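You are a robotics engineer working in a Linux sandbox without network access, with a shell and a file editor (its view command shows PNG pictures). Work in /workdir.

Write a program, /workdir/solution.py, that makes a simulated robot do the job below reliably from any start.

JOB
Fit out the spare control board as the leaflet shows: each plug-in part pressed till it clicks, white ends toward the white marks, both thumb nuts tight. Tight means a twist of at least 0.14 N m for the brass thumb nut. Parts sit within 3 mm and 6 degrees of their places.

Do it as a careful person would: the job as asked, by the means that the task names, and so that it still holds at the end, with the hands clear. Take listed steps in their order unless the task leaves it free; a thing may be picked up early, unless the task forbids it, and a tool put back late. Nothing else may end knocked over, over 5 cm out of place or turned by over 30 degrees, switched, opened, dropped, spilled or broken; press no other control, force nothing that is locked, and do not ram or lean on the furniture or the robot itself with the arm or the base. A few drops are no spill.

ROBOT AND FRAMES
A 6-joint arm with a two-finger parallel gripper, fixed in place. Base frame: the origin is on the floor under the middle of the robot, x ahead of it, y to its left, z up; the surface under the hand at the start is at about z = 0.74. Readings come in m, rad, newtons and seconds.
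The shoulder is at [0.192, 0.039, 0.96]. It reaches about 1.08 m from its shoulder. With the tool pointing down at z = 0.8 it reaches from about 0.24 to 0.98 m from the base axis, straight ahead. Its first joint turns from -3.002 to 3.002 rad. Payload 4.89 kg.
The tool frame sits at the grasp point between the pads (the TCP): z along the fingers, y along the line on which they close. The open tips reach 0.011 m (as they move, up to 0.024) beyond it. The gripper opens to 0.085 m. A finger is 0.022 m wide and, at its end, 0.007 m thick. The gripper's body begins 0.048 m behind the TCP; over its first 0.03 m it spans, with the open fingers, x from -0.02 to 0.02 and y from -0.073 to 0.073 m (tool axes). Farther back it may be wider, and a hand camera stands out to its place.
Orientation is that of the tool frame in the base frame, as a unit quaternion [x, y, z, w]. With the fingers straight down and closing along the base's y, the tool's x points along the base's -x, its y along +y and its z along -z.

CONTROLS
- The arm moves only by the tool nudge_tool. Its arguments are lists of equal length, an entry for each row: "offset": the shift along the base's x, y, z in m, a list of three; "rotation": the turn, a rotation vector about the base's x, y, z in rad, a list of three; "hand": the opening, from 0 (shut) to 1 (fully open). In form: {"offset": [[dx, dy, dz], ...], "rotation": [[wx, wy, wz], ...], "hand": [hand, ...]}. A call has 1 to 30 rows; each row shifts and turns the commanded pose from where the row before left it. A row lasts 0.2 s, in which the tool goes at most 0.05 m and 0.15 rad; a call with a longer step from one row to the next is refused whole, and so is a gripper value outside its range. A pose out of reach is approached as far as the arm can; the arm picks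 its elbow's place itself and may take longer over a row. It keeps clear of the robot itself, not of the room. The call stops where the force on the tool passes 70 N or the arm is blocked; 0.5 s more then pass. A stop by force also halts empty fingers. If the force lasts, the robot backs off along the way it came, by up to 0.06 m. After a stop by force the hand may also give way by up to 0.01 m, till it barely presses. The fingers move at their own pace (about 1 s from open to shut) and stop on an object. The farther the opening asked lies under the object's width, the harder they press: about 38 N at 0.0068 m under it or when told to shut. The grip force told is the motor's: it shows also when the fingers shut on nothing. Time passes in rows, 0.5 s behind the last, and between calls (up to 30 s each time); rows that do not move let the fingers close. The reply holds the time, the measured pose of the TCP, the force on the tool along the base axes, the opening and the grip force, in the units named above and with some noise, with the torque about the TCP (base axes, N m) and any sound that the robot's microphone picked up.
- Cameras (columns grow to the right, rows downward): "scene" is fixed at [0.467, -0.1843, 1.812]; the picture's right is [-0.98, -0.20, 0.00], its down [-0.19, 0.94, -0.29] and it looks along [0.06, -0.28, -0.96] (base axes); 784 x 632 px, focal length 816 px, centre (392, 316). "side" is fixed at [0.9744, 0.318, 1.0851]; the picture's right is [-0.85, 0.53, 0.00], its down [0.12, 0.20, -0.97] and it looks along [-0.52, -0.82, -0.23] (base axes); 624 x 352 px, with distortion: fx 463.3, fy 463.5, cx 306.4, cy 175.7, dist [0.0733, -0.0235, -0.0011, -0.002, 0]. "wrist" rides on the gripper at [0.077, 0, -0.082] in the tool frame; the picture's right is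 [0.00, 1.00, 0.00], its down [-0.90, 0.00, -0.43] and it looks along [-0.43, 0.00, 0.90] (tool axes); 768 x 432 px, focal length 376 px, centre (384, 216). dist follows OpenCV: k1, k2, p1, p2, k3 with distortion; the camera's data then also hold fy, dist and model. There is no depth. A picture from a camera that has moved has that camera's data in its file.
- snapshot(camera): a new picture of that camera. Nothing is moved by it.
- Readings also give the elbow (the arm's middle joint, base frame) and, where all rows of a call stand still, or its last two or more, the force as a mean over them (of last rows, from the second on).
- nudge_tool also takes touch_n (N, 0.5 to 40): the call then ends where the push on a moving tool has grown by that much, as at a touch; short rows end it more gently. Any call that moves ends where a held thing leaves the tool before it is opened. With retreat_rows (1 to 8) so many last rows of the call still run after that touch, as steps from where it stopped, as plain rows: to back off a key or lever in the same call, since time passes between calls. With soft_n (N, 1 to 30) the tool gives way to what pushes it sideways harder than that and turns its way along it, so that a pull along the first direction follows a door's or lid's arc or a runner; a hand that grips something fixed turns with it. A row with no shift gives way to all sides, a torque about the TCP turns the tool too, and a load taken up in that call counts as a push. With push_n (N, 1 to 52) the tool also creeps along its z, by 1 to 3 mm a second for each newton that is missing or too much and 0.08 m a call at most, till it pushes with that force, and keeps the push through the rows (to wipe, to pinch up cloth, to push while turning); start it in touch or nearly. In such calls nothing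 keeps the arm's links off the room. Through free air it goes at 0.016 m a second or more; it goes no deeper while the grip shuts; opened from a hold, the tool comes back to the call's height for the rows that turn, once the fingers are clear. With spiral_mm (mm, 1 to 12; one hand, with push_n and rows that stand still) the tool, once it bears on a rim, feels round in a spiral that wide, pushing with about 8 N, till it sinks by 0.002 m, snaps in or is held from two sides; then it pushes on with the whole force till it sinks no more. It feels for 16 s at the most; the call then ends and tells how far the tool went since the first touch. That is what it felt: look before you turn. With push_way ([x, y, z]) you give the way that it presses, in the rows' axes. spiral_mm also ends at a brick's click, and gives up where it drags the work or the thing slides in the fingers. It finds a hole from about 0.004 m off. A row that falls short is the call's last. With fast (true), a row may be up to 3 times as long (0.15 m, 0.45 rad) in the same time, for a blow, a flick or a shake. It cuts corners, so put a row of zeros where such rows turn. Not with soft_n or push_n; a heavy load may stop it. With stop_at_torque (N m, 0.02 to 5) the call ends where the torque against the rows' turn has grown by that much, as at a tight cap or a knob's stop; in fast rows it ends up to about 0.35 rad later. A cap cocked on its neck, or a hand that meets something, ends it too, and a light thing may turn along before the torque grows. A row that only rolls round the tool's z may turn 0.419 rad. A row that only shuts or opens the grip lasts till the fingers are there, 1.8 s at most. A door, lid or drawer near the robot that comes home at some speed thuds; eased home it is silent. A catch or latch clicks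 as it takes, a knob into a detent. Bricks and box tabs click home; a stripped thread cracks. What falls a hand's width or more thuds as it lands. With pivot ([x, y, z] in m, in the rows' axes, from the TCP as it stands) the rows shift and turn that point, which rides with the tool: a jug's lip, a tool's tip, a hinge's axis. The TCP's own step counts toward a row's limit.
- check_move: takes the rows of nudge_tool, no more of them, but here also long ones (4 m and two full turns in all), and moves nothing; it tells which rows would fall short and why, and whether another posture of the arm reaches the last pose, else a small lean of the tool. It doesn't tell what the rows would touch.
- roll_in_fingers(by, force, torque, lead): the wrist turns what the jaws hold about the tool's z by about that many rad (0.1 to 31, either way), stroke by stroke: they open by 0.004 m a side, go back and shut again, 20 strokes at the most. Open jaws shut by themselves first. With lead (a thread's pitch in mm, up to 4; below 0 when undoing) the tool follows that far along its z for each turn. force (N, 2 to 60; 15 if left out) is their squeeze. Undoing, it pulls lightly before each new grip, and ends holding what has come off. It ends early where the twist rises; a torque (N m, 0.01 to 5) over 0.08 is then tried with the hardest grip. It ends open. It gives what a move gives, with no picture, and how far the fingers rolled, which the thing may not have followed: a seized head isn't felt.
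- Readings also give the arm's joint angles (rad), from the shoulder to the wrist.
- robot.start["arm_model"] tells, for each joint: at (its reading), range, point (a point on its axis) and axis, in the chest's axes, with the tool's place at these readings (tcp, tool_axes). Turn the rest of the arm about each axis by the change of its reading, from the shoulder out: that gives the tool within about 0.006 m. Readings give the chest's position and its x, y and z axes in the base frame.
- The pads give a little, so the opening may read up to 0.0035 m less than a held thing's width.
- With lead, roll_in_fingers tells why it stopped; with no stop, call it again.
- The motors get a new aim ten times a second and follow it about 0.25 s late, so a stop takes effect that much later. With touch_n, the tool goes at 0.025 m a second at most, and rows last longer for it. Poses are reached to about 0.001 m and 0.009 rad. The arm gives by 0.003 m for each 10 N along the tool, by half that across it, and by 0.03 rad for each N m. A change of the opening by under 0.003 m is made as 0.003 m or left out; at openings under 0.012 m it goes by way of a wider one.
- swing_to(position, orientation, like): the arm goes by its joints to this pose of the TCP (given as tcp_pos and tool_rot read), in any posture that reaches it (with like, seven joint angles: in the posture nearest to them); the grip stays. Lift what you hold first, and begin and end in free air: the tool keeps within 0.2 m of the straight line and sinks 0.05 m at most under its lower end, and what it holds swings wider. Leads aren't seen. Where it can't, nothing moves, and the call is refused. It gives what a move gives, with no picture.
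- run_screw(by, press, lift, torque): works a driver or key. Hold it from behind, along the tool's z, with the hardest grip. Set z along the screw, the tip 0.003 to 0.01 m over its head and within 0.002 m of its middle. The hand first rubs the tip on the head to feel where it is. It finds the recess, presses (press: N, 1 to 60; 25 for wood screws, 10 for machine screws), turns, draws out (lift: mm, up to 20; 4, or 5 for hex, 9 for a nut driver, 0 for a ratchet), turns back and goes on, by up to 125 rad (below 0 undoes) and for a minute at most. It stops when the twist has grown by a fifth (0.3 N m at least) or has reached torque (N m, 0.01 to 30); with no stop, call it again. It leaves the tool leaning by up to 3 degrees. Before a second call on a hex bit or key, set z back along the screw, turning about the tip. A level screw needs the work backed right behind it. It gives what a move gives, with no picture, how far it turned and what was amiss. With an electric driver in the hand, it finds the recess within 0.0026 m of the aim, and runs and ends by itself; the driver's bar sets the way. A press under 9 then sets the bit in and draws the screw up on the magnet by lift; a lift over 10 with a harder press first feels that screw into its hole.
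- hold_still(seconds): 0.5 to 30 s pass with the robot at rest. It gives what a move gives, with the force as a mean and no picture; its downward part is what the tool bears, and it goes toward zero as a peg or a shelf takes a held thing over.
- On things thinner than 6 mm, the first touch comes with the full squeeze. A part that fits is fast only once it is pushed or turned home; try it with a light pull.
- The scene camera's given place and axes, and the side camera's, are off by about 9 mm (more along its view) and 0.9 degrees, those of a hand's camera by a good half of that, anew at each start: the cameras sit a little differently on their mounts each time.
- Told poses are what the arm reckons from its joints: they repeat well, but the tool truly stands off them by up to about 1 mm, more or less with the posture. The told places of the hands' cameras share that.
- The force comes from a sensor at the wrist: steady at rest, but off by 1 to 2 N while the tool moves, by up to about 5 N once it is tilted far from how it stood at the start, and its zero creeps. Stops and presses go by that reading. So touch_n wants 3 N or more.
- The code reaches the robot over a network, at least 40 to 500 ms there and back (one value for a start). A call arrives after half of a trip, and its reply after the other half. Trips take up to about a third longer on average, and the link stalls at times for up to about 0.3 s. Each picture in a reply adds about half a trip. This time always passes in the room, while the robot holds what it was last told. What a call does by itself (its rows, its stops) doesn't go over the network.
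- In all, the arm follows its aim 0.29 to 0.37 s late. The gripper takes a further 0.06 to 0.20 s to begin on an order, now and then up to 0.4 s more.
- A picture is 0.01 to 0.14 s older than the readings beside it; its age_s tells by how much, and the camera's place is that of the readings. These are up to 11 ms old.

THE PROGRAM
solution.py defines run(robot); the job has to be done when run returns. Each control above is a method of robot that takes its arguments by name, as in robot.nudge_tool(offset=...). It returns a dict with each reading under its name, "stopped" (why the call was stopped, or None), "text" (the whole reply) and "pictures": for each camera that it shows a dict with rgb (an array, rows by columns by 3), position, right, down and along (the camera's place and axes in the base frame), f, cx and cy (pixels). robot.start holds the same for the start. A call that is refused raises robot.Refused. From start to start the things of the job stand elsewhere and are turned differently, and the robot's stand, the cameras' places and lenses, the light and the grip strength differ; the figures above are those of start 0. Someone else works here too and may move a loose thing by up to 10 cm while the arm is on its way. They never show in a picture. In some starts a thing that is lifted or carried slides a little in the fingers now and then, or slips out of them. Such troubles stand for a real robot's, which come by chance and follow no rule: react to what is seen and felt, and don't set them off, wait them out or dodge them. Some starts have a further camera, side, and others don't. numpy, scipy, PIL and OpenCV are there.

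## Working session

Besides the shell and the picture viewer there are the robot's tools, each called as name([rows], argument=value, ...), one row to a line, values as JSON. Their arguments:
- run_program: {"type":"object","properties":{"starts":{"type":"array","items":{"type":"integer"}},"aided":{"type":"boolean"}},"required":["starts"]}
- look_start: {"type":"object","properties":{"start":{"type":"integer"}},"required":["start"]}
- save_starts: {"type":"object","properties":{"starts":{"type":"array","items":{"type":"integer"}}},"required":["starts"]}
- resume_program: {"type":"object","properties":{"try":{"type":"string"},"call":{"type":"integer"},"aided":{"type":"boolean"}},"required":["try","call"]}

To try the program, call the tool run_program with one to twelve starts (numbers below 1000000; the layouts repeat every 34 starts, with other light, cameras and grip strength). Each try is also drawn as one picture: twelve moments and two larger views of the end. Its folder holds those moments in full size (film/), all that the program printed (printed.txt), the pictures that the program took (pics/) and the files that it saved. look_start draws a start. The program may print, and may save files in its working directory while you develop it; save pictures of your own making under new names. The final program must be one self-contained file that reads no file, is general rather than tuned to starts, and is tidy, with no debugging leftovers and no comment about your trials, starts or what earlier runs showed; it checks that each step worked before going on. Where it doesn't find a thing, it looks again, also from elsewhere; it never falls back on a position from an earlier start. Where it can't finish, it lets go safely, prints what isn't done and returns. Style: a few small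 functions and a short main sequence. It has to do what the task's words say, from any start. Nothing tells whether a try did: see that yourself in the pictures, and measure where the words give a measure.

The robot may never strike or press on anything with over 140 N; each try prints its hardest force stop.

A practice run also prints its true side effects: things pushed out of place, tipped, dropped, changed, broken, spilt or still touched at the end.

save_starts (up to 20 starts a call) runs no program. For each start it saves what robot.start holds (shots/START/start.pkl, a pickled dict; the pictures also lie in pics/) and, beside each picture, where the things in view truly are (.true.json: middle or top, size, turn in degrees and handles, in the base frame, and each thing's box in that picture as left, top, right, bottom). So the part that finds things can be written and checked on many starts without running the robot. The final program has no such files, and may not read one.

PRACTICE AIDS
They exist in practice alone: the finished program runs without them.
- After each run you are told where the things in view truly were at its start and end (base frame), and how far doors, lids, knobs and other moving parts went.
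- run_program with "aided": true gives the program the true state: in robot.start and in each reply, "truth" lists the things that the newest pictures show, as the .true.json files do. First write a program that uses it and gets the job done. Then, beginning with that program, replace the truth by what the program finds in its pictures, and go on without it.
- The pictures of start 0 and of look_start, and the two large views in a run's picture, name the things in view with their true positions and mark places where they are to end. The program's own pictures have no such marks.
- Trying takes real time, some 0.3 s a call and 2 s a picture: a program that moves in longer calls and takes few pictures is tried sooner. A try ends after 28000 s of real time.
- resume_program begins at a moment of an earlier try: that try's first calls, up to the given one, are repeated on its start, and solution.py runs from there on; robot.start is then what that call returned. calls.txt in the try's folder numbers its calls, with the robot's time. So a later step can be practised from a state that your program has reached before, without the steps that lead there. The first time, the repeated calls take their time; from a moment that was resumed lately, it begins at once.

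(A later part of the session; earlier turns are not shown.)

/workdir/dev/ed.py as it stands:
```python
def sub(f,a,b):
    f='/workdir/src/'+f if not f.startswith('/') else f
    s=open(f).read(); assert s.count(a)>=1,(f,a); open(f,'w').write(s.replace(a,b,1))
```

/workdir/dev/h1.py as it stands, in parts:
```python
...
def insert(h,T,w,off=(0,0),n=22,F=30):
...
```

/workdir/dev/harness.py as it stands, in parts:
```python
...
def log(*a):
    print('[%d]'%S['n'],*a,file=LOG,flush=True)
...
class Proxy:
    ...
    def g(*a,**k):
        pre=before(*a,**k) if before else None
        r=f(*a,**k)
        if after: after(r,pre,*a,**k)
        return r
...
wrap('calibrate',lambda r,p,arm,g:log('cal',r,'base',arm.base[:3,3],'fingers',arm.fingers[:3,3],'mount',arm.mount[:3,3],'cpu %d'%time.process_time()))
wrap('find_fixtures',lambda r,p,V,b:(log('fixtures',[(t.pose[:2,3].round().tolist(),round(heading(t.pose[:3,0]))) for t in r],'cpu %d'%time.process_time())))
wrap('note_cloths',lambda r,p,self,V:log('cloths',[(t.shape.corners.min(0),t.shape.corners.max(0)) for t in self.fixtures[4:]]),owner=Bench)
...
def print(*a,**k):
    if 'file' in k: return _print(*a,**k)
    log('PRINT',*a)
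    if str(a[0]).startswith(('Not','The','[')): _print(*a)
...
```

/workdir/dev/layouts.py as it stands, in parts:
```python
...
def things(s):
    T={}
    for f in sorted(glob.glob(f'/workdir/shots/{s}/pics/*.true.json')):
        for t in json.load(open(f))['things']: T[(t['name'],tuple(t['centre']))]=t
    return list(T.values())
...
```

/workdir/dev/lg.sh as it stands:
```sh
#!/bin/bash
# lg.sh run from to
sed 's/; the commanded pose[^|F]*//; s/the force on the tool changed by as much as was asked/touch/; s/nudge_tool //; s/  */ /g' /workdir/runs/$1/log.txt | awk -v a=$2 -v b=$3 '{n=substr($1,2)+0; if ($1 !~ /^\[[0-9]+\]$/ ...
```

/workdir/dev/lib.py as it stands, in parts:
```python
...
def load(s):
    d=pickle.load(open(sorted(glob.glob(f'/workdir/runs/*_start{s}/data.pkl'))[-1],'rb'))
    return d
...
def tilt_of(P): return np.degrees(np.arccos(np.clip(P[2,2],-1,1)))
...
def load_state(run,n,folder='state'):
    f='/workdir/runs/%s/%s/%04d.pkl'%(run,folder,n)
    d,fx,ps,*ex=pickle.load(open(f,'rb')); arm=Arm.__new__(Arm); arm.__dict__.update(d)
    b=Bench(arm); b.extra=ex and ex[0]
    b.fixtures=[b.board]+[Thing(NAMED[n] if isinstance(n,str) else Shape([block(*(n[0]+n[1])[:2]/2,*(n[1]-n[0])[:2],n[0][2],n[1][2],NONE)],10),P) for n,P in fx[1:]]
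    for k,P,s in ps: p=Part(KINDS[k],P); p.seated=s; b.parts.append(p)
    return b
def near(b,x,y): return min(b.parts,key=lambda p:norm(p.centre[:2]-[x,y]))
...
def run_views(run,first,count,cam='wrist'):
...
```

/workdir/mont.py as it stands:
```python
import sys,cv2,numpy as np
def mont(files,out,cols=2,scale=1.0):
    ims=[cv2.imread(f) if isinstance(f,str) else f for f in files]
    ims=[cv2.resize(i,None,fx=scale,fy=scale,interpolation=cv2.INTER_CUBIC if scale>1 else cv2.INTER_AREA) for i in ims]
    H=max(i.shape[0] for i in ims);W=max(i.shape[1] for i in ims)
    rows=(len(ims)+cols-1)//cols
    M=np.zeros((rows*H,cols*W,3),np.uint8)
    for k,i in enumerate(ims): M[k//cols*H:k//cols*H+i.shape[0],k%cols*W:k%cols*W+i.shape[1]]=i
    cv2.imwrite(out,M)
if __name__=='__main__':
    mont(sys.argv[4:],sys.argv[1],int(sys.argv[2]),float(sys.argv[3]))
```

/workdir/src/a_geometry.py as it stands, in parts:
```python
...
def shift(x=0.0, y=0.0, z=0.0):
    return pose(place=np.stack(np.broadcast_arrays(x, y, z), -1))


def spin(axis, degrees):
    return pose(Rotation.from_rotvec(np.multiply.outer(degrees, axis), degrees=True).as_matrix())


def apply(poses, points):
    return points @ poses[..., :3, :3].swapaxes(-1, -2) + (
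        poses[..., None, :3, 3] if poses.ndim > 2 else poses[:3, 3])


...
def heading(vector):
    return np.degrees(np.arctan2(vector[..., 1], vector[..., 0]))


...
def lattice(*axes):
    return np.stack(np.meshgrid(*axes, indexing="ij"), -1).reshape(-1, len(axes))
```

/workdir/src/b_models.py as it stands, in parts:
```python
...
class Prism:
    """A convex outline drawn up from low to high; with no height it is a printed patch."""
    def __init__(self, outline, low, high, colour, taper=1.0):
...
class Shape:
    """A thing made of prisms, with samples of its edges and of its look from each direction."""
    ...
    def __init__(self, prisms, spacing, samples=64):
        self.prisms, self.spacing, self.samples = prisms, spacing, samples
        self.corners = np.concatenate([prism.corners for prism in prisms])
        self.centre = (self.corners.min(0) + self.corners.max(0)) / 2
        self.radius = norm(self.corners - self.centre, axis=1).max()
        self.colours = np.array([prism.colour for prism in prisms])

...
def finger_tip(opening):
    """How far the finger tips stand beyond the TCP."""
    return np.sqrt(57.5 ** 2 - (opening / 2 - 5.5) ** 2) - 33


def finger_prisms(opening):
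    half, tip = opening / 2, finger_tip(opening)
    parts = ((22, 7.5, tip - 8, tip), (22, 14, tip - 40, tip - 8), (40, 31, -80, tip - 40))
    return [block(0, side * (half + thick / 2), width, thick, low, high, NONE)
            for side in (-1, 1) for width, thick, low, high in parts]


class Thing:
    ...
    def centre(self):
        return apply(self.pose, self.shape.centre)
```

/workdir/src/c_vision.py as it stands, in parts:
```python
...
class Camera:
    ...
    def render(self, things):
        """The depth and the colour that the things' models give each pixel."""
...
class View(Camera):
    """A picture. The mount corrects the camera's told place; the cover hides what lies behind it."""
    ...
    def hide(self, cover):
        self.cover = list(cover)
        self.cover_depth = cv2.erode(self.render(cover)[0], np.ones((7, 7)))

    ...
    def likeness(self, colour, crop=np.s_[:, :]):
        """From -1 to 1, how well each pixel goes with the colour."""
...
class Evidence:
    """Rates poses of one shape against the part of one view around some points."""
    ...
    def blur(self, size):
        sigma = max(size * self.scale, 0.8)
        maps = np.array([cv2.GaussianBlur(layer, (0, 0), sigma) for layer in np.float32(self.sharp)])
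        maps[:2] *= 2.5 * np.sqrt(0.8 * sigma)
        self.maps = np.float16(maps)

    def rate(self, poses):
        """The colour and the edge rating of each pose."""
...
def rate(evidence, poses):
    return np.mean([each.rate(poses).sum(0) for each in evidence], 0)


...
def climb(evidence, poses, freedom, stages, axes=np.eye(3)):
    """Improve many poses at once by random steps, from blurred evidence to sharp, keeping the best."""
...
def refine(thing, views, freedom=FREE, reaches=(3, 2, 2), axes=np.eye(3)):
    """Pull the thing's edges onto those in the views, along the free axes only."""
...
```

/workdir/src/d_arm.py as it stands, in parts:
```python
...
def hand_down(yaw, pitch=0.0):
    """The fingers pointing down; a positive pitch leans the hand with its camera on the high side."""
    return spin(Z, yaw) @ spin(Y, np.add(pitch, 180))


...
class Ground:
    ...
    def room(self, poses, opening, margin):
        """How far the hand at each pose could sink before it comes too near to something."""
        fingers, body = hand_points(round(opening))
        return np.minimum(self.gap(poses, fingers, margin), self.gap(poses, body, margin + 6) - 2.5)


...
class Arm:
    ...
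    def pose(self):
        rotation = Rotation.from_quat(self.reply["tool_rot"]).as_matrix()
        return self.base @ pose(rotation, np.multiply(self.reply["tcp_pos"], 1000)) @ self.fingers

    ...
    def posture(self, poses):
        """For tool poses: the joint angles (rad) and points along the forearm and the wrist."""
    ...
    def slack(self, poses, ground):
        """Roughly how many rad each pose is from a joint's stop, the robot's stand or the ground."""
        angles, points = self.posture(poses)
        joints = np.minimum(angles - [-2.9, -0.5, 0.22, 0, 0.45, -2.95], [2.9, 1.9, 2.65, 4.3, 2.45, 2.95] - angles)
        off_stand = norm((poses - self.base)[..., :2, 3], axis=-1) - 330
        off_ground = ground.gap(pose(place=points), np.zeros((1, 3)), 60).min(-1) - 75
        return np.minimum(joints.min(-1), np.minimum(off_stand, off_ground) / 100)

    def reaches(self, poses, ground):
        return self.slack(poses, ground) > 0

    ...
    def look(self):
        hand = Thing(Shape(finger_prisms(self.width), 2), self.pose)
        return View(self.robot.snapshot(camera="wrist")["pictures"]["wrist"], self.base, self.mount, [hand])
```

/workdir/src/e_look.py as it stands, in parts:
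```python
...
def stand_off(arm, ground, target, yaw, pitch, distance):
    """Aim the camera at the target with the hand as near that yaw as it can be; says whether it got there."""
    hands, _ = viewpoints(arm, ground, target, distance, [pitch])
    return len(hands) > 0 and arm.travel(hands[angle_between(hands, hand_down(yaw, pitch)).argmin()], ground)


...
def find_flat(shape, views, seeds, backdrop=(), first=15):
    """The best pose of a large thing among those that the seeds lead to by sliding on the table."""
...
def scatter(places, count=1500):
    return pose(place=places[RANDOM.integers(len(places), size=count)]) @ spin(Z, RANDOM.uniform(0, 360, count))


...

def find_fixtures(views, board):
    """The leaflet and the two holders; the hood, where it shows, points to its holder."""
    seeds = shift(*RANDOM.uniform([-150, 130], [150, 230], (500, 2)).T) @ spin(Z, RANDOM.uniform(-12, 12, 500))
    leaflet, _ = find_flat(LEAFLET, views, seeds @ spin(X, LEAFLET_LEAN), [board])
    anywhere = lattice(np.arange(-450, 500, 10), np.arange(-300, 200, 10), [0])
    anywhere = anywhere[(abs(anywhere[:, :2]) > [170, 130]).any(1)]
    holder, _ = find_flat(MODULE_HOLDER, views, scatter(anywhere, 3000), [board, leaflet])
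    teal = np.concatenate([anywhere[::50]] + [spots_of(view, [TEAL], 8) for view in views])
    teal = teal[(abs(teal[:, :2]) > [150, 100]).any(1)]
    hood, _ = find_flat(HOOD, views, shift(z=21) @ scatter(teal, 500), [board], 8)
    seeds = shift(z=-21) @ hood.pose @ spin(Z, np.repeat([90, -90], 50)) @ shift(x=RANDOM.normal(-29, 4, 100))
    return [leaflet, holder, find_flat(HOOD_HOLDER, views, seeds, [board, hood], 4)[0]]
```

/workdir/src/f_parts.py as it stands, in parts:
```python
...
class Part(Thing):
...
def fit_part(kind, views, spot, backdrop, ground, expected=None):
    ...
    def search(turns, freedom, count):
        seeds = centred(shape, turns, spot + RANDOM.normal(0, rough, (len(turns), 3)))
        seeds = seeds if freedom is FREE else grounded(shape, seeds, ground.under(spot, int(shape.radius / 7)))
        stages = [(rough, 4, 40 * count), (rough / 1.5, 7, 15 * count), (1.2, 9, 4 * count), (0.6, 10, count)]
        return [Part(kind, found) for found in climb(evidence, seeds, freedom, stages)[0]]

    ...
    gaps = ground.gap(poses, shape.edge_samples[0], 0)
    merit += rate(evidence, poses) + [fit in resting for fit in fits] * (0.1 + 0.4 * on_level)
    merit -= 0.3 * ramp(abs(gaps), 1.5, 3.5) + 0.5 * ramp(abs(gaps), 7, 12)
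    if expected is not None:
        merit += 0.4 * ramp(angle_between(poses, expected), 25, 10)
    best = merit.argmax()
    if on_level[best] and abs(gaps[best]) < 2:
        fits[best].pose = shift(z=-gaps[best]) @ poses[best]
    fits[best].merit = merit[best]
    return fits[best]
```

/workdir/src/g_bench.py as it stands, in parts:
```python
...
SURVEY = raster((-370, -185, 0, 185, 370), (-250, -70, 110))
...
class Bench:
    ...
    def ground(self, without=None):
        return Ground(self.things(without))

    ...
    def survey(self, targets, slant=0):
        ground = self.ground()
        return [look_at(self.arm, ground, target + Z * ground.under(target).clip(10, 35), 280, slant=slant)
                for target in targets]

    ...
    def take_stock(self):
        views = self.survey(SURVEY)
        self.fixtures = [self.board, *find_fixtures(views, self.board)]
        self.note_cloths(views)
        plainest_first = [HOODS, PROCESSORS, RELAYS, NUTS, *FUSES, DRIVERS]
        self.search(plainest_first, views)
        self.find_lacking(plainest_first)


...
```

View /tmp/m.png

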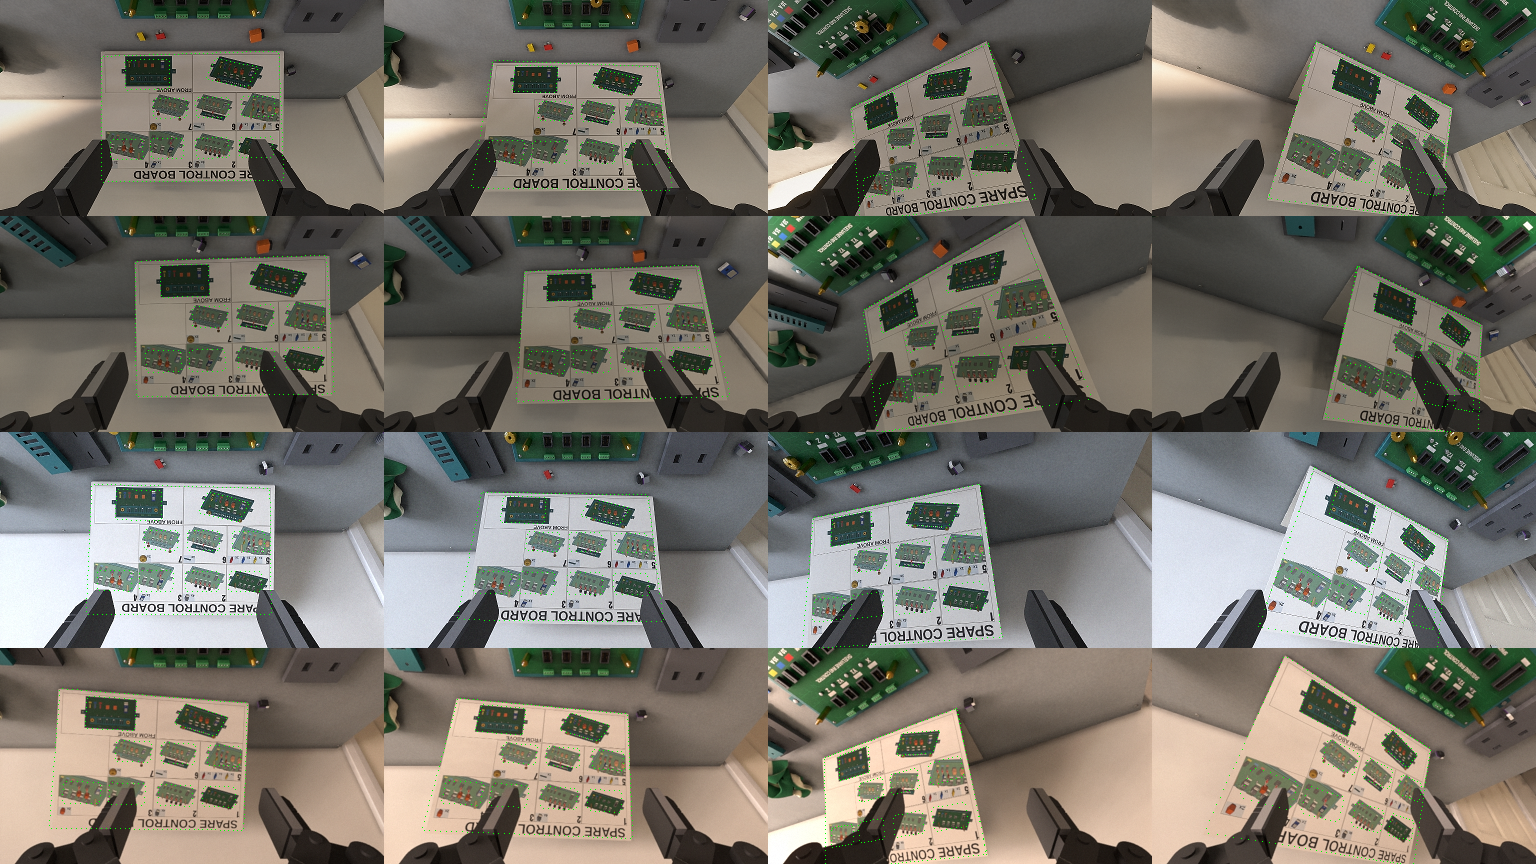

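```bash
cd /workdir; cat > /tmp/t2.py <<'E'
exec(open('/workdir/dev/lib.py').read())
TR={22:(.876,.29,-90),3:(.897,.425,-89),6:(.999,.25,-93),28:(.859,.352,-90),29:(.876,.34,-90),31:(.876,.29,-90),32:(.57,.877,-47),4:(.863,.256,-95)}
def mk(c): return Shape([Prism(p.top[:,:2],p.bottom[0,2],p.bottom[0,2] if p.flat else 0,c if p.flat else p.colour) for p in LEAFLET.prisms],10,200)
SH={c:mk(c) for c in (GREEN,BLACK,GREY)}
for s,t in TR.items():
    b,V=run_views('028_start%d'%s,1,12)
    c=apply(b.arm.base,np.array([t[0],t[1],.873])*1000); yaw=t[2]+heading(b.arm.base[:3,0])
    T=Thing(LEAFLET,shift(c[0],c[1])@spin(Z,yaw)@shift(y=-96.5)@spin(X,63))
    print(s,'true',T.pose[:2,3].round(),round(yaw))
    for c,sh in SH.items():
        seeds = shift(*RANDOM.uniform([-200, 120], [200, 240], (800, 2)).T) @ spin(Z, RANDOM.uniform(-15, 15, 800))
        t0=time.time();L,sc=find_flat(sh,V[-3:],seeds@spin(X,63),[b.board])
        e=Evidence(sh,V[-3],T.centre[None],[b.board]); e.blur(1.5)
        a=L.pose[:2,3].round(),round(heading(L.pose[:3,0]),1)
        sup=refine(L,V[-3:],FLAT,(4,3,2))
        print('  ',COLOURS[c],*a,'%.2f'%sc,e.rate(L.pose[None]).ravel(),L.pose[:2,3].round(),round(heading(L.pose[:3,0]),1),'%.2f'%sup,'%.1f'%(time.time()-t0))
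E
python3 /tmp/t2.py
```

```text
22 true [  0. 173.] 0
   green [ -1. 178.] -1.4 0.60 [-0.22  0.66] [ -1. 178.] -1.1 0.43 1.3
   black [ -0. 175.] 0.1 0.78 [-0.03  0.89] [ -0. 175.] 0.1 0.51 1.1
   grey [ -1. 179.] -1.8 0.78 [0.   0.71] [ -1. 178.] -1.5 0.42 1.0
3 true [-84. 143.] 1
   green [-84. 146.] 1.2 0.63 [-0.2   0.94] [-84. 146.] 1.4 0.44 1.1
   black [-84. 147.] 1.0 0.77 [-0.05  0.95] [-84. 146.] 1.4 0.44 0.9
   grey [-84. 146.] 1.2 0.80 [-0.01  0.94] [-84. 146.] 1.4 0.44 0.9
6 true [-66. 146.] -3
   green [-64. 148.] -2.5 0.67 [-0.19  0.9 ] [-64. 148.] -2.6 0.49 1.1
   black [-64. 148.] -2.6 0.77 [-0.07  0.9 ] [-64. 148.] -2.6 0.49 0.9
   grey [-64. 148.] -2.5 0.82 [-0.01  0.9 ] [-64. 148.] -2.6 0.49 0.9
28 true [-12. 155.] 0
   green [-12. 157.] 0.2 0.68 [-0.22  0.87] [-12. 158.] 0.2 0.50 1.0
   black [-12. 157.] 0.1 0.80 [-0.06  0.87] [-12. 158.] 0.2 0.50 0.9
   grey [-12. 157.] 0.2 0.86 [-0.01  0.87] [-12. 158.] 0.2 0.50 0.9
29 true [ -0. 173.] 0
   green [ -0. 174.] -0.0 0.61 [-0.27  0.88] [  0. 175.] 0.1 0.49 1.1
   black [ -0. 174.] -0.0 0.71 [-0.15  0.88] [  0. 175.] 0.1 0.49 1.0
   grey [ -0. 175.] 0.0 0.82 [-0.    0.88] [  0. 175.] 0.1 0.49 1.0
31 true [ -0. 172.] 0
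   green [ -1. 174.] 0.2 0.67 [-0.23  0.86] [ -0. 175.] 0.1 0.52 1.1
   black [ -0. 180.] -2.0 0.71 [-0.03  0.76] [ -1. 179.] -1.7 0.40 0.9
   grey [ -0. 174.] 0.1 0.85 [-0.    0.86] [ -0. 175.] 0.1 0.52 0.9
32 true [ 19. 170.] -2
   green [ 18. 172.] -1.9 0.69 [-0.25  0.93] [ 18. 172.] -1.9 0.54 1.0
   black [ 18. 172.] -2.0 0.82 [-0.07  0.93] [ 18. 172.] -1.9 0.54 0.9
   grey [ 18. 172.] -1.9 0.89 [-0.    0.93] [ 18. 172.] -1.9 0.54 0.9
4 true [ 76. 160.] -5
   green [ 75. 163.] -5.6 0.59 [-0.25  0.87] [ 75. 163.] -5.4 0.45 1.1
   black [ 75. 163.] -5.6 0.71 [-0.05  0.86] [ 75. 163.] -5.5 0.46 0.9
   grey [ 75. 163.] -5.6 0.78 [-0.01  0.86] [ 75. 163.] -5.5 0.45 0.9
```

```bash
cd /workdir; cat > /tmp/t2.py <<'E'
exec(open('/workdir/dev/lib.py').read())
def mk(c): return Shape([Prism(p.top[:,:2],p.bottom[0,2],p.bottom[0,2] if p.flat else 0,c if p.flat else p.colour) for p in LEAFLET.prisms],10,200)
SH={c:mk(c) for c in (GREEN,BLACK,GREY)}
for s in (22,3,6,29,32,4):
    b,V=run_views('028_start%d'%s,1,12)
    out=[]
    for c,sh in SH.items():
        seeds = shift(*RANDOM.uniform([-200, 120], [200, 240], (800, 2)).T) @ spin(Z, RANDOM.uniform(-15, 15, 800))@spin(X,63)
        ev=[Evidence(sh,v,apply(seeds,sh.centre[None])[:,0],[b.board]) for v in V[-3:]]
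        L,sc=find_flat(sh,V[-3:],seeds,[b.board])
        far=seeds[norm((seeds-L.pose)[:,:2,3],axis=1)>70]
        P,S=climb(ev,far,FLAT,[(7,6,100),(3,10,30),(1.5,10,30)])
        ok=norm((P-L.pose)[:,:2,3],axis=1)>40
        for e in ev: e.blur(15)
        r=rate(ev,np.r_[[L.pose],far])
        out.append('%s %.2f vs %.2f | blur %.2f vs %.2f'%(COLOURS[c],sc,S[ok].max(),r[0],r[1:].max()))
    print(s,out)
E
python3 /tmp/t2.py
```

```text
22 ['green 0.60 vs 0.26 | blur 0.66 vs 0.14', 'black 0.79 vs 0.37 | blur 0.76 vs 0.22', 'grey 0.79 vs 0.50 | blur 0.86 vs 0.37']
3 ['green 0.63 vs 0.20 | blur 0.59 vs 0.10', 'black 0.77 vs 0.30 | blur 0.73 vs 0.20', 'grey 0.81 vs 0.42 | blur 0.80 vs 0.30']
6 ['green 0.68 vs 0.23 | blur 0.62 vs 0.08', 'black 0.77 vs 0.31 | blur 0.72 vs 0.19', 'grey 0.83 vs 0.48 | blur 0.81 vs 0.34']
29 ['green 0.61 vs 0.17 | blur 0.42 vs 0.06', 'black 0.72 vs 0.25 | blur 0.52 vs 0.16', 'grey 0.82 vs 0.42 | blur 0.65 vs 0.30']
32 ['green 0.69 vs 0.27 | blur 0.65 vs 0.21', 'black 0.82 vs 0.36 | blur 0.76 vs 0.31', 'grey 0.89 vs 0.50 | blur 0.87 vs 0.45']
4 ['green 0.58 vs 0.14 | blur 0.43 vs 0.05', 'black 0.72 vs 0.23 | blur 0.55 vs 0.17', 'grey 0.78 vs 0.37 | blur 0.65 vs 0.30']
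```

```bash
cd /workdir; cat > dev/fixcheck.py <<'E'
exec(open('/workdir/dev/lib.py').read())
sys.path.insert(0,'/workdir/dev'); from layouts import things
import os
for pre in sys.argv[1:]:
  for r in sorted(glob.glob('/workdir/runs/%s_start*'%pre)):
    s=int(r.split('start')[-1]); st=sorted(glob.glob(r+'/fits/*.pkl'))
    if not st: continue
    b=load_state(os.path.basename(r),int(os.path.basename(st[0])[:4]),'fits')
    T={t['name']:t for t in things(s%34)}
    for f in st[:40]:
        for t in pickle.load(open(f,'rb'))[3]['truth']: T.setdefault(t['name'],t)
    out=[]
    for n,f in zip(('control board leaflet','module holder','fuse and hood holder'),b.fixtures[1:4]):
        if n in T:
            c=apply(b.arm.base,np.multiply(T[n]['centre'],1000)); yaw=T[n]['yaw']+heading(b.arm.base[:3,0])
            m=f.centre if f.shape is not LEAFLET else f.pose[:3,3]+np.cross(Z,f.pose[:3,0])*94
            out.append('%s %s %.0f'%(n[:6],(m-c)[:2].round(),(heading(f.pose[:3,0])-yaw+180)%360-180))
    print(os.path.basename(r),' | '.join(out))
E
python3 dev/fixcheck.py 018 022 026 027
```

```text
018_start2 contro [-0.  0.] -0 | module [-1. -0.] 0 | fuse a [-1.  1.] -0
018_start3 contro [ 2. -1.] 0 | module [ 0. -0.] -0 | fuse a [-0.  0.] -0
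018_start4 contro [-0. -1.] -0 | module [ 0. -0.] 0 | fuse a [ 0. -0.] 0
018_start5 contro [2. 0.] -0 | module [1. 1.] 0 | fuse a [-0.  1.] 0
018_start6 contro [2. 0.] 0 | module [1. 1.] 0 | fuse a [0. 0.] -1
018_start7 contro [-2. -2.] -0 | module [-0. -1.] -0 | fuse a [-1.  1.] 0
022_start10 contro [1. 1.] -1 | module [-0. -0.] 0 | fuse a [ 0. -0.] -0
022_start11 contro [-2. -3.] 0 | module [-0. -1.] 0 | fuse a [ 0. -0.] 0
022_start14 contro [ 0. -1.] -0 | module [-0. -1.] -0 | fuse a [-0.  0.] 0
022_start16 contro [2. 2.] -0 | module [-0.  1.] -0 | fuse a [-0.  1.] 0
022_start19 contro [ 0. -1.] -0 | module [-1.  1.] -0 | fuse a [-1.  0.] -0
022_start24 contro [-3. -3.] 1 | module [-0. -1.] -0 | fuse a [-0. -0.] 0
022_start27 contro [ 3. -1.] -0 | module [ 1. -1.] -0 | fuse a [ 0. -2.] 0
022_start8 contro [-2. -1.] 0 | module [-1. -0.] 0 | fuse a [-1. -0.] 0
026_start12 contro [-1. -3.] -0 | module [0. 0.] 0 | fuse a [-1. -1.] -0
026_start17 contro [ 0. -2.] -0 | module [0. 1.] 0 | fuse a [0. 1.] -0
026_start18 contro [1. 1.] -1 | module [0. 0.] 0 | fuse a [-0.  1.] 0
026_start20 contro [-0.  1.] -0 | module [-0.  1.] -0 | fuse a [-0.  0.] -0
026_start21 contro [2. 0.] -0 | module [1. 1.] -0 | fuse a [ 0. -1.] -0
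026_start23 contro [ 0. -1.] -1 | module [-1.  0.] 0 | fuse a [0. 1.] -0
026_start30 contro [-1. -1.] -1 | module [0. 1.] 0 | fuse a [-0.  1.] 1
026_start33 contro [-0.  1.] -0 | module [-1.  0.] -0 | fuse a [-2.  1.] 0
027_start0 contro [8. 1.] -3 | module [1. 0.] 0 | fuse a [ 1. -0.] -0
027_start13 contro [ 1. -2.] -1 | module [-0. -1.] -0 | fuse a [-1. -0.] -1
027_start15 contro [ 1. -0.] -0 | module [1. 1.] -0 | fuse a [-0.  2.] -0
027_start22 contro [-156.   -6.] 2 | module [-0. -0.] -0 | fuse a [-1.  0.] -0
027_start25 contro [ 1. -1.] -1 | module [ 1. -1.] 0 | fuse a [-0. -1.] 1
027_start26 contro [ 1. -1.] -1 | module [0. 0.] -0 | fuse a [-0.  0.] 0
027_start46 contro [ 1. -0.] 0 | module [-0. -0.] -0 | fuse a [-0. -1.] -0
027_start9 contro [-0. -0.] 0 | module [ 1. -0.] -0 | fuse a [-0.  0.] -1
```

```bash
cd /workdir; cat dev/merits.py; grep -h "hood: " runs/0*/log.txt | head; cat >> dev/lib.py <<'E'
def fit_views(b):
    V=[]
    for d in b.extra['views']:
        v=View.__new__(View); v.rgb=cv2.imdecode(d['jpg'],1); Camera.__init__(v,d['pose'],d['focal'],d['middle'],v.rgb.shape[1::-1]); v.hide([Thing(Shape(finger_prisms(d['width']),2),d['hand'])]); V.append(v)
    return V
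E
cat > /tmp/t3.py <<'E'
exec(open('/workdir/dev/lib.py').read())
import os
R=[]
for f in sorted(glob.glob('/workdir/runs/02[267]_start*/fits/*.pkl')):
    ex=pickle.load(open(f,'rb'))[3]
    if ex['kind']!=0 or ex['merit']<1.2: continue
    if ex['merit']>3.3 and RANDOM.uniform()>.12: continue
    run=f.split('/')[-3]; n=int(f[-8:-4]); b=load_state(run,n,'fits'); part=Part(DRIVERS,ex['pose'])
    if run=='027_start22' and n>900: continue
    d=min([norm(apply(b.arm.base,np.multiply(t['centre'],1000))-part.centre) for t in ex['truth'] if t['name'].startswith('step')]+[99])
    V=fit_views(b); acc={WHITE:[],PURPLE:[]}
    for v in V:
        depth,col=v.render([part]); 
        for c in acc:
            m=(col==c)&(depth<v.cover_depth); acc[c]+=list(v.likeness(c)[m])
    R.append((d<5,ex['merit'],run,n,round(tilt_of(part.pose)),*[(len(a),round(float(np.mean(a)),2) if a else 0) for a in acc.values()],round(d)))
for r in sorted(R): print(r[0],'%.2f'%r[1],*r[2:])
E
python3 /tmp/t3.py
```

```text
import sys,glob,re,collections,numpy as np
T=collections.defaultdict(list); F=collections.defaultdict(list)
for run in sys.argv[1:]:
  for f in glob.glob('/workdir/runs/%s_start*/log.txt'%run):
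    for l in open(f):
        m=re.search(r'\[(\d+)\] +fit (.*) at .* tilt (\d+) merit (\S+) .*TRUE (.{6}) d\[(.*)\] tilt (\d+)',l)
        if m:
            d=max(abs(float(x)) for x in m[6].split()); k=m[2].replace('red ','').replace('blue ','').replace('yellow ','')
            (T if d<4 else F)[k].append((float(m[4]),f.split('/')[-2]+':'+m[1]))
for k in T:
    print(k,len(T[k]),'true lowest',[(a,b) for a,b in sorted(T[k])[:4]],'\n    false',len(F[k]),sorted(F[k])[::-1][:4])
[742] PRINT hood: it caught on a stud
[770] PRINT hood: it caught on a stud
[800] PRINT hood: it was lost on the way
[825] PRINT hood: it caught on a stud
[692] PRINT hood: it has slid in the fingers
[615] PRINT hood: it has slid in the fingers
False 1.21 027_start22 387 180 (385, -0.26) (257, -0.7) 99
False 1.22 027_start22 636 180 (294, -0.79) (203, -0.7) 99
False 1.22 027_start22 738 180 (409, -0.76) (185, -0.7) 99
False 1.35 027_start22 760 180 (390, -0.67) (218, -0.7) 99
False 1.36 027_start22 592 93 (2438, 0.72) (20, -0.7) 98
False 1.38 022_start16 155 180 (299, -0.74) (237, -0.7) 99
False 1.40 027_start22 514 180 (285, -0.8) (228, -0.7) 99
False 1.41 027_start25 345 180 (57, -0.53) (67, -0.7) 99
False 1.44 027_start25 134 180 (587, -0.66) (99, -0.7) 99
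False 1.44 027_start25 395 180 (59, -0.44) (70, -0.7) 99
False 1.44 026_start12 134 180 (315, -0.8) (197, -0.7) 99
False 1.45 026_start12 140 180 (532, -0.78) (110, -0.7) 99
False 1.45 027_start22 767 180 (398, -0.79) (223, -0.7) 99
False 1.48 027_start22 426 180 (355, -0.8) (240, -0.7) 99
False 1.48 027_start22 851 180 (292, -0.76) (216, -0.7) 99
False 1.50 027_start22 827 180 (538, -0.77) (111, -0.7) 99
False 1.50 026_start12 146 180 (367, -0.74) (175, -0.7) 99
False 1.51 026_start12 152 180 (303, -0.8) (219, -0.7) 99
False 1.52 027_start22 265 180 (589, -0.8) (136, -0.7) 99
False 1.53 027_start22 352 180 (259, -0.8) (232, -0.7) 99
False 1.56 027_start22 364 180 (294, -0.79) (213, -0.7) 99
False 1.56 027_start22 753 180 (294, -0.8) (230, -0.7) 99
False 1.62 027_start22 130 180 (310, -0.8) (196, -0.7) 99
False 1.65 027_start22 707 180 (236, -0.8) (186, -0.7) 99
False 1.67 027_start22 253 180 (292, -0.56) (179, -0.7) 99
False 1.78 027_start22 817 180 (353, -0.8) (186, -0.7) 99
False 1.81 027_start25 384 180 (60, -0.72) (103, -0.7) 99
False 2.02 027_start25 376 180 (54, -0.57) (69, -0.7) 99
True 1.83 022_start16 122 94 (1447, 0.53) (668, 0.46) 1
True 2.14 026_start12 116 96 (912, 0.42) (627, 0.18) 2
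True 2.52 022_start16 129 92 (1132, 0.66) (610, 0.66) 3
True 2.75 022_start24 254 96 (810, 0.8) (629, 0.58) 1
True 2.76 026_start12 128 96 (1024, 0.47) (645, 0.5) 1
True 2.76 026_start12 122 96 (976, 0.68) (517, 0.14) 2
True 2.79 022_start11 143 112 (1537, 0.42) (473, 0.73) 1
True 2.79 026_start12 286 0 (1545, 0.31) (875, 0.18) 2
True 2.84 026_start18 119 84 (567, 0.58) (832, 0.81) 1
True 2.86 026_start12 372 0 (1584, 0.71) (786, 0.32) 2
True 2.86 022_start16 116 96 (1303, 0.45) (633, 0.44) 1
True 2.88 022_start16 291 0 (1559, 0.19) (783, 0.32) 1
True 2.88 026_start18 409 0 (1585, 0.36) (729, 0.13) 1
True 2.89 026_start23 109 96 (1022, 0.42) (569, 0.54) 1
True 2.89 022_start14 301 0 (2000, 0.31) (754, -0.08) 1
True 2.91 027_start46 129 96 (986, 0.57) (593, 0.63) 1
True 2.91 022_start16 355 0 (1582, 0.19) (854, 0.29) 1
True 2.93 026_start12 110 96 (910, 0.28) (635, 0.4) 2
True 2.95 022_start14 236 0 (1975, 0.3) (762, -0.0) 1
True 2.97 026_start18 215 0 (1597, 0.72) (764, 0.45) 1
True 2.99 026_start33 408 0 (1677, 0.25) (876, 0.39) 2
True 3.00 022_start24 125 0 (1885, 0.78) (695, 0.64) 1
True 3.01 026_start17 116 127 (705, 0.52) (424, 0.54) 2
True 3.03 026_start18 170 96 (1037, 0.53) (648, 0.66) 1
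True 3.03 022_start24 348 0 (1634, 0.2) (826, 0.56) 1
True 3.04 026_start18 345 0 (1547, 0.37) (733, 0.17) 1
True 3.04 026_start12 329 0 (1985, 0.55) (768, 0.27) 2
True 3.05 026_start30 342 0 (1578, 0.27) (815, 0.46) 1
True 3.06 026_start30 277 0 (1574, 0.25) (805, 0.46) 1
True 3.06 022_start16 135 96 (1279, 0.71) (620, 0.69) 1
True 3.06 022_start19 128 180 (230, 0.67) (188, 0.58) 1
True 3.07 027_start9 307 0 (1781, 0.15) (744, 0.46) 1
True 3.08 027_start15 347 96 (797, 0.66) (602, 0.71) 1
True 3.09 026_start23 321 0 (1533, 0.72) (704, 0.37) 1
True 3.10 026_start33 344 0 (1637, 0.26) (866, 0.37) 1
True 3.10 026_start20 214 0 (1677, 0.12) (751, 0.39) 1
True 3.10 022_start24 376 93 (2576, 0.73) (158, -0.3) 1
True 3.11 022_start16 225 0 (1554, 0.22) (845, 0.39) 2
True 3.11 026_start30 130 96 (1057, 0.38) (557, 0.57) 2
True 3.12 022_start10 131 96 (1034, 0.58) (569, 0.71) 1
True 3.13 022_start8 178 0 (1726, 0.16) (755, 0.32) 1
True 3.13 022_start14 365 0 (1710, 0.31) (768, 0.27) 1
True 3.14 026_start21 310 93 (2491, 0.73) (120, 0.08) 1
True 3.14 026_start30 118 96 (818, 0.79) (606, 0.51) 2
True 3.14 022_start11 291 0 (1551, 0.38) (797, 0.33) 1
True 3.14 026_start23 237 0 (1599, 0.23) (786, 0.34) 1
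True 3.15 026_start17 128 96 (1008, 0.36) (596, 0.34) 1
True 3.17 026_start30 112 111 (587, 0.74) (583, 0.65) 2
True 3.17 026_start33 277 0 (1676, 0.25) (870, 0.35) 1
True 3.18 026_start30 445 96 (698, 0.77) (546, 0.77) 2
True 3.18 027_start26 127 96 (1078, 0.44) (516, 0.64) 1
True 3.19 026_start30 124 96 (1040, 0.75) (604, 0.5) 1
True 3.19 026_start18 256 96 (982, 0.69) (553, 0.42) 1
True 3.20 026_start30 491 0 (1567, 0.22) (788, 0.52) 2
True 3.21 022_start14 120 96 (1018, 0.68) (604, 0.61) 1
True 3.21 027_start9 128 96 (1057, 0.57) (596, 0.75) 1
True 3.21 027_start15 117 96 (905, 0.38) (627, 0.57) 1
True 3.22 027_start15 202 118 (243, 0.14) (575, 0.13) 1
True 3.22 022_start11 367 96 (817, 0.67) (639, 0.76) 2
True 3.22 022_start27 133 96 (1224, 0.56) (645, 0.61) 1
True 3.23 026_start17 324 0 (1616, 0.41) (828, 0.47) 1
True 3.24 026_start23 127 96 (1083, 0.55) (602, 0.44) 0
True 3.24 026_start20 322 0 (1604, 0.12) (771, 0.44) 1
True 3.25 022_start24 398 0 (1573, 0.71) (722, 0.6) 1
True 3.26 026_start18 280 0 (1612, 0.69) (856, 0.54) 1
True 3.26 022_start14 108 96 (762, 0.75) (552, 0.76) 2
True 3.27 026_start18 112 96 (828, 0.63) (580, 0.5) 1
True 3.27 027_start9 241 0 (1587, 0.21) (796, 0.43) 0
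True 3.27 022_start11 137 96 (715, 0.79) (559, 0.86) 1
True 3.28 027_start0 228 96 (743, 0.75) (479, 0.71) 1
True 3.29 022_start14 126 96 (1108, 0.77) (538, 0.49) 1
True 3.29 026_start23 279 0 (1547, 0.69) (780, 0.37) 1
True 3.29 022_start10 183 0 (1585, 0.33) (780, 0.47) 0
True 3.29 026_start18 125 96 (778, 0.64) (642, 0.69) 1
True 3.29 026_start12 222 0 (2041, 0.56) (817, 0.18) 2
True 3.29 022_start27 126 96 (1431, 0.64) (601, 0.63) 2
True 3.34 022_start11 226 0 (1543, 0.41) (836, 0.47) 1
True 3.36 022_start11 333 0 (1531, 0.41) (809, 0.43) 1
True 3.42 022_start10 125 96 (980, 0.54) (517, 0.56) 0
True 3.47 026_start23 121 96 (1093, 0.75) (606, 0.49) 1
True 3.48 027_start25 445 96 (1028, 0.36) (567, 0.67) 1
True 3.49 026_start33 152 96 (1218, 0.7) (611, 0.56) 2
True 3.49 027_start0 112 96 (985, 0.76) (554, 0.77) 0
True 3.54 026_start21 399 0 (1618, 0.2) (770, 0.7) 1
True 3.58 027_start9 122 96 (808, 0.71) (564, 0.77) 1
True 3.60 022_start10 225 0 (2144, 0.7) (775, 0.47) 1
True 3.60 026_start17 122 96 (811, 0.49) (628, 0.69) 1
True 3.62 027_start0 179 0 (2066, 0.7) (788, 0.52) 1
True 3.64 026_start18 322 96 (1080, 0.46) (592, 0.76) 1
True 3.64 022_start14 343 96 (866, 0.5) (628, 0.41) 1
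True 3.65 022_start27 186 0 (2104, 0.7) (810, 0.5) 1
True 3.66 022_start8 118 96 (762, 0.72) (564, 0.86) 1
True 3.66 022_start8 309 0 (1611, 0.72) (765, 0.47) 1
True 3.67 027_start25 507 96 (1001, 0.39) (587, 0.29) 1
True 3.72 027_start9 283 96 (984, 0.42) (510, 0.65) 1
True 3.78 027_start25 127 96 (1075, 0.61) (588, 0.65) 1
True 3.78 026_start33 320 96 (1100, 0.72) (606, 0.7) 1
True 3.82 027_start0 293 0 (2068, 0.71) (831, 0.63) 1
True 3.98 027_start25 271 96 (695, 0.66) (575, 0.38) 2
```

```bash
cd /workdir; dev/lg.sh 027_start25 436 475 | cut -c1-200; ls runs/027_start25/ov | sed -n '/^04[45]/p'
```

```text
[439] survey 15 0
[445] fit stepper driver at [-238.5 229.6 8.4] tilt 95 merit 3.48 off 6 TRUE steppe d[-1.3 0.3 -0. ] tilt 96
[445] PLAN stepper driver [-238.5 229.6 8.4] NONE
[445] SHOVE stepper driver [-238.5 229.6 8.4] ('-29', array([8.5, 8.5]), 0, False)
[450] close_in True miss [-0.3 -0.5 -0.6] 0.2 deg
[459] fit stepper driver at [-233.5 234.1 8.4] tilt 96 merit 3.69 off 6 TRUE steppe d[-1.3 0.7 0. ] tilt 90
[459] PLAN stepper driver [-233.5 234.1 8.4] NONE
[459] SHOVE stepper driver [-233.5 234.1 8.4] None
[459] PRINT stepper driver: the fingers find no room at it
[467] fit stepper driver at [-233.7 234.2 8.4] tilt 96 merit 3.75 off 6 TRUE steppe d[-1.1 0.6 0. ] tilt 90
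[467] PLAN stepper driver [-233.7 234.2 8.4] NONE
[467] SHOVE stepper driver [-233.7 234.2 8.4] None
[467] PRINT stepper driver: the fingers find no room at it
[475] fit stepper driver at [-233.2 234.7 8.4] tilt 96 merit 3.74 off 6 TRUE steppe d[-1.6 0.1 0. ] tilt 90
[475] PLAN stepper driver [-233.2 234.7 8.4] NONE
[475] SHOVE stepper driver [-233.2 234.7 8.4] None
[475] PRINT stepper driver: the fingers find no room at it
0445_fit.jpg
0459_fit.jpg
```

```bash
cd /workdir; python3 - <<'E'
import sys; sys.path.insert(0,'/workdir/dev')
from ed import sub
sub('e_look.py','''def find_fixtures(views, board):
    """The leaflet and the two holders; the hood, where it shows, points to its holder."""
    seeds = shift(*RANDOM.uniform([-150, 130], [150, 230], (500, 2)).T) @ spin(Z, RANDOM.uniform(-12, 12, 500))
    leaflet, _ = find_flat(LEAFLET, views, seeds @ spin(X, LEAFLET_LEAN), [board])
    anywhere''','''def leaflet_views(arm, ground):
    for x, yaw, pitch, distance in ((-150, 60, -25, 330), (0, 90, -20, 400), (150, 120, -25, 330)):
        stand_off(arm, ground, np.array([x, 170, 110]), yaw, pitch, distance)
        yield arm.look()


def find_fixtures(views, fronts, board):
    """The leaflet and the two holders; the hood, where it shows, points to its holder."""
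    seeds = shift(*RANDOM.uniform([-200, 120], [200, 240], (800, 2)).T) @ spin(Z, RANDOM.uniform(-15, 15, 800))
    leaflet, _ = find_flat(LEAFLET, fronts, seeds @ spin(X, LEAFLET_LEAN), [board])
    refine(leaflet, views + fronts, FLAT, (6, 4, 3, 2))
    anywhere''')
sub('e_look.py','''    return [leaflet, holder, find_flat(HOOD_HOLDER, views, seeds, [board, hood], 4)[0]]
''','''    elsewhere = scatter(anywhere[norm(anywhere - holder.centre, axis=1) > 130], 3000)
    fits = [find_flat(HOOD_HOLDER, views, starts, [board, hood], blur) for starts, blur in ((seeds, 4), (elsewhere, 15))]
    return [leaflet, holder, max(fits, key=lambda fit: fit[1])[0]]
''')
sub('g_bench.py','''        views = self.survey(SURVEY)
        self.fixtures = [self.board, *find_fixtures(views, self.board)]
''','''        views, fronts = self.survey(SURVEY), list(leaflet_views(self.arm, self.ground()))
        self.fixtures = [self.board, *find_fixtures(views, fronts, self.board)]
''')
sub('g_bench.py','''        self.search(plainest_first, views)''','''        self.search(plainest_first, views + fronts)''')
sub('f_parts.py','''    fits[best].merit = merit[best]
''','''    colour = kind.colours[0]
    betrayed = sum((view.likeness(colour)[view.render([fits[best]])[1] == colour] > 0.1).sum() for view in views)
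    fits[best].merit = merit[best] - (betrayed < 10)
''')
sub('/workdir/dev/harness.py',"lambda r,p,V,b:(log('fixtures'","lambda r,p,V,F,b:(log('fixtures'")
E
cat > /tmp/t4.py <<'E'
exec(open('/workdir/dev/lib.py').read())
for n in (445,459):
    b=load_state('027_start25',n); part=near(b,-238,230); arm=b.arm; g=b.ground(part)
    print(part.pose.round(2),b.fixtures[1].pose[:2,3])
    yaw,pitch,roll=lattice(np.arange(0,360,15),np.arange(-60,61,10),[0]).T
    H=pose(place=part.centre+[0,0,18])@hand_down(yaw,pitch)
    ok=arm.reaches(H,g); room=g.room(H,0,2)
    print('pitch',np.arange(-60,61,10))
    for i in range(24): print('%3d'%(15*i),' '.join(('+' if r>0 else 'x') if o else ('.' if r>0 else ' ') for o,r in zip(ok.reshape(24,-1)[i],room.reshape(24,-1)[i])))
    break
E
python3 /tmp/t4.py
```

```text
[[  -0.08   -0.65   -0.75 -228.87]
 [  -0.07    0.76   -0.65  237.96]
 [   0.99    0.     -0.1     9.71]
 [   0.      0.      0.      1.  ]] [ -0.52 174.51]
pitch [-60 -50 -40 -30 -20 -10   0  10  20  30  40  50  60]
  0     .                    
 15     .                    
 30                          
 45                          
 60                          
 75     x                    
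 90     x x                  
105     x x                  
120     x x                  
135     x x                  
150     x x               .  
165                          
180                       .  
195                          
210                       .  
225                         .
240                          
255                     x    
270                   x x    
285                          
300                          
315                   x x    
330                   x x    
345     .                    
```

View /workdir/runs/027_start25/ov/0445_fit.jpg

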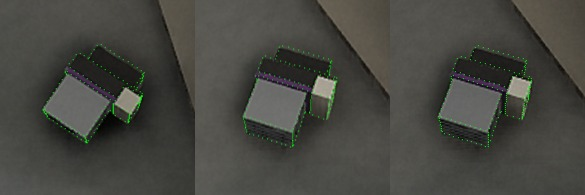

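```bash
cd /workdir; cat > /tmp/t4.py <<'E'
exec(open('/workdir/dev/lib.py').read())
for n in (445,):
    b=load_state('027_start25',n); part=near(b,-238,230); arm=b.arm; g=b.ground(part)
    print(apply(arm.base,arm.shoulder),arm.upper,arm.fore,arm.hand_length,arm.wrist_length,arm.offset)
    bear,ln,yaw=lattice(np.arange(180,360,10),np.arange(0,71,5),np.arange(0,360,15)).T
    H=pose(place=part.centre+[0,0,10])@spin(Z,bear)@spin(Y,ln)@hand_down(yaw)@shift(z=-finger_tip(0))
    sl=arm.slack(H,g); room=g.room(H,0,2)
    ang=arm.posture(H)[0]
    print('lean',np.arange(0,71,5))
    S=((sl>0)&(room>0)).reshape(18,15,24).sum(2); R=(sl>0).reshape(18,15,24).any(2); M=(room>0).reshape(18,15,24).any(2)
    for i in range(18): print('%3d'%(180+10*i),' '.join('%2d'%s if s else ' x' if r else ' .' if m else '  ' for s,r,m in zip(S[i],R[i],M[i])),'|',' '.join('%.2f'%a for a in ang[:,2].reshape(18,15,24)[i,4:12,0]))
E
python3 /tmp/t4.py; grep -h "out of reach" runs/02*/log.txt | cut -c1-220 | head
```

```text
[ 230.31 -664.35  218.05] 425.05025547906854 392.0206985714964 241.96425 100.04187510822301 134.06294
lean [ 0  5 10 15 20 25 30 35 40 45 50 55 60 65 70]
180              .  .  .  .  .  .  .  .  .  .  . | 0.00 0.00 0.00 0.00 0.00 0.00 0.00 0.00
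190              .  .  .  .  .  .  .  .  .  .  . | 0.00 0.00 0.00 0.00 0.00 0.00 0.00 0.00
200           .  .  .  .  .  .  .  .  .  .  .  . | 0.00 0.00 0.00 0.00 0.00 0.00 0.00 0.00
210           .  .  .  .  .  .  .  .  .  .  .  . | 0.00 0.00 0.00 0.00 0.00 0.00 0.00 0.00
220           .  .  .  .  .  .  .  .  .  .  .  . | 0.00 0.00 0.00 0.00 0.00 0.00 0.00 0.00
230              .  .  .  .  .  .  .  .  .  .    | 0.00 0.00 0.00 0.00 0.00 0.00 0.00 0.00
240              .  .  .  .  .  .  .  .  .  .    | 0.00 0.00 0.00 0.00 0.00 0.00 0.00 0.00
250              .  .  .  .  8  8  .  .  .       | 0.00 0.00 0.00 0.18 0.31 0.37 0.40 0.39
260              .  .  2  2  4  4  .             | 0.00 0.00 0.31 0.44 0.53 0.58 0.61 0.61
270                 x  x  x  x                   | 0.00 0.27 0.46 0.58 0.66 0.71 0.74 0.75
280                 x  x  x  x                   | 0.00 0.39 0.55 0.66 0.74 0.79 0.83 0.84
290                 x  x  x  x                   | 0.12 0.44 0.60 0.71 0.78 0.84 0.88 0.90
300                 x  x  x  x                   | 0.16 0.46 0.61 0.72 0.80 0.86 0.90 0.92
310                 x  x  x  x                   | 0.09 0.43 0.59 0.70 0.79 0.84 0.88 0.90
320                 x  x  x  x  x                | 0.00 0.37 0.54 0.66 0.74 0.80 0.83 0.85
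330                 x  x  x  x  x                | 0.00 0.23 0.44 0.57 0.66 0.72 0.75 0.77
340                    x  x  x  x                | 0.00 0.00 0.26 0.42 0.52 0.59 0.63 0.64
350                                              | 0.00 0.00 0.00 0.00 0.27 0.37 0.43 0.45
[517]     nudge_tool out of reach, approached as far as the arm can: row 18 (row 18: joint 6 at its end (1 is at the shoulder)|the forearm leant on something, up to 37 N|stops so far: 1|stopped in row 19: the arm was blo
[520]     nudge_tool out of reach, approached as far as the arm can: row 2 (row 2: joint 6 at its end (1 is at the shoulder)|the forearm leant on something, up to 41 N|hardest press of base, trunk or arm so far: 45 N|sto
[523]     nudge_tool out of reach, approached as far as the arm can: row 2 (row 2: joint 6 at its end (1 is at the shoulder)|the forearm leant on something, up to 53 N|hardest press of base, trunk or arm so far: 78 N|sto
[526]     nudge_tool out of reach, approached as far as the arm can: row 3 (row 3: joint 6 at its end (1 is at the shoulder)|the forearm leant on something, up to 29 N|hardest press of base, trunk or arm so far: 83 N|sto
[532]     nudge_tool out of reach, approached as far as the arm can: row 3 (row 3: joint 6 at its end (1 is at the shoulder)|the forearm leant on something, up to 42 N|hardest press of base, trunk or arm so far: 83 N|sto
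[535]     nudge_tool out of reach, approached as far as the arm can: row 3 (row 3: joint 6 at its end (1 is at the shoulder)|the forearm leant on something, up to 52 N|hardest press of base, trunk or arm so far: 83 N|sto
[541]     nudge_tool out of reach, approached as far as the arm can: row 3 (row 3: joint 6 at its end (1 is at the shoulder)|the forearm leant on something, up to 31 N|hardest press of base, trunk or arm so far: 89 N|sto
[544]     nudge_tool out of reach, approached as far as the arm can: row 2 (row 2: joint 6 at its end (1 is at the shoulder)|the forearm leant on something, up to 47 N|hardest press of base, trunk or arm so far: 285 N|st
[547]     nudge_tool out of reach, approached as far as the arm can: row 3 (row 3: joint 6 at its end (1 is at the shoulder)|the forearm leant on something, up to 25 N|hardest press of base, trunk or arm so far: 285 N|st
[550]     nudge_tool out of reach, approached as far as the arm can: row 2 (row 2: joint 6 at its end (1 is at the shoulder)|the forearm leant on something, up to 50 N|hardest press of base, trunk or arm so far: 285 N|st
```

```bash
cd /workdir; grep "out of reach" runs/02[267]*/log.txt | grep -v "start22\|022_start10" | cut -c1-330 | head -20; grep -c "out of reach" runs/02*/log.txt | grep -v ":0"; grep -n "did not come up" runs/02[267]*/log.txt
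```

```text
runs/026_start30/log.txt:[377]     nudge_tool out of reach, approached as far as the arm can: row 7 (row 7: joint 3 at its end (1 is at the shoulder) F [ 0.2 -3.  -1.7] w 0.0
runs/026_start30/log.txt:[379]     nudge_tool out of reach, approached as far as the arm can: row 4 (row 4: joint 3 at its end (1 is at the shoulder) F [-0.6 -3.7 -2. ] w 4.0
runs/026_start33/log.txt:[20]     nudge_tool out of reach, approached as far as the arm can: row 13 (row 13: the arm would meet the robot's body F [ 0.5  1.4 -1.6] w 85.3
runs/026_start33/log.txt:[80]     nudge_tool out of reach, approached as far as the arm can: row 5 (row 5: joint 3 at its end (1 is at the shoulder) F [ 0.3  0.7 -0.4] w 85.3
runs/027_start25/log.txt:[314]     nudge_tool out of reach, approached as far as the arm can: row 19 (row 19: joint 3 at its end (1 is at the shoulder) F [-0.2  0.4 -0.1] w 30.8
runs/027_start25/log.txt:[316]     nudge_tool out of reach, approached as far as the arm can: row 3 (row 3: joint 3 at its end (1 is at the shoulder) F [-0.4  0.  -0.4] w 34.8
runs/020_start2/log.txt:15
runs/026_start30/log.txt:2
runs/026_start33/log.txt:2
runs/027_start22/log.txt:6
runs/027_start25/log.txt:2
runs/027_start0/log.txt:286:[729] PRINT thumb nut: it did not come up
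runs/027_start0/log.txt:294:[748] PRINT thumb nut: it did not come up
runs/027_start0/log.txt:311:[792] PRINT thumb nut: it did not come up
runs/027_start0/log.txt:318:[810] PRINT thumb nut: it did not come up
runs/027_start15/log.txt:152:[438] PRINT relay: it did not come up
runs/027_start15/log.txt:178:[511] PRINT relay: it did not come up
```

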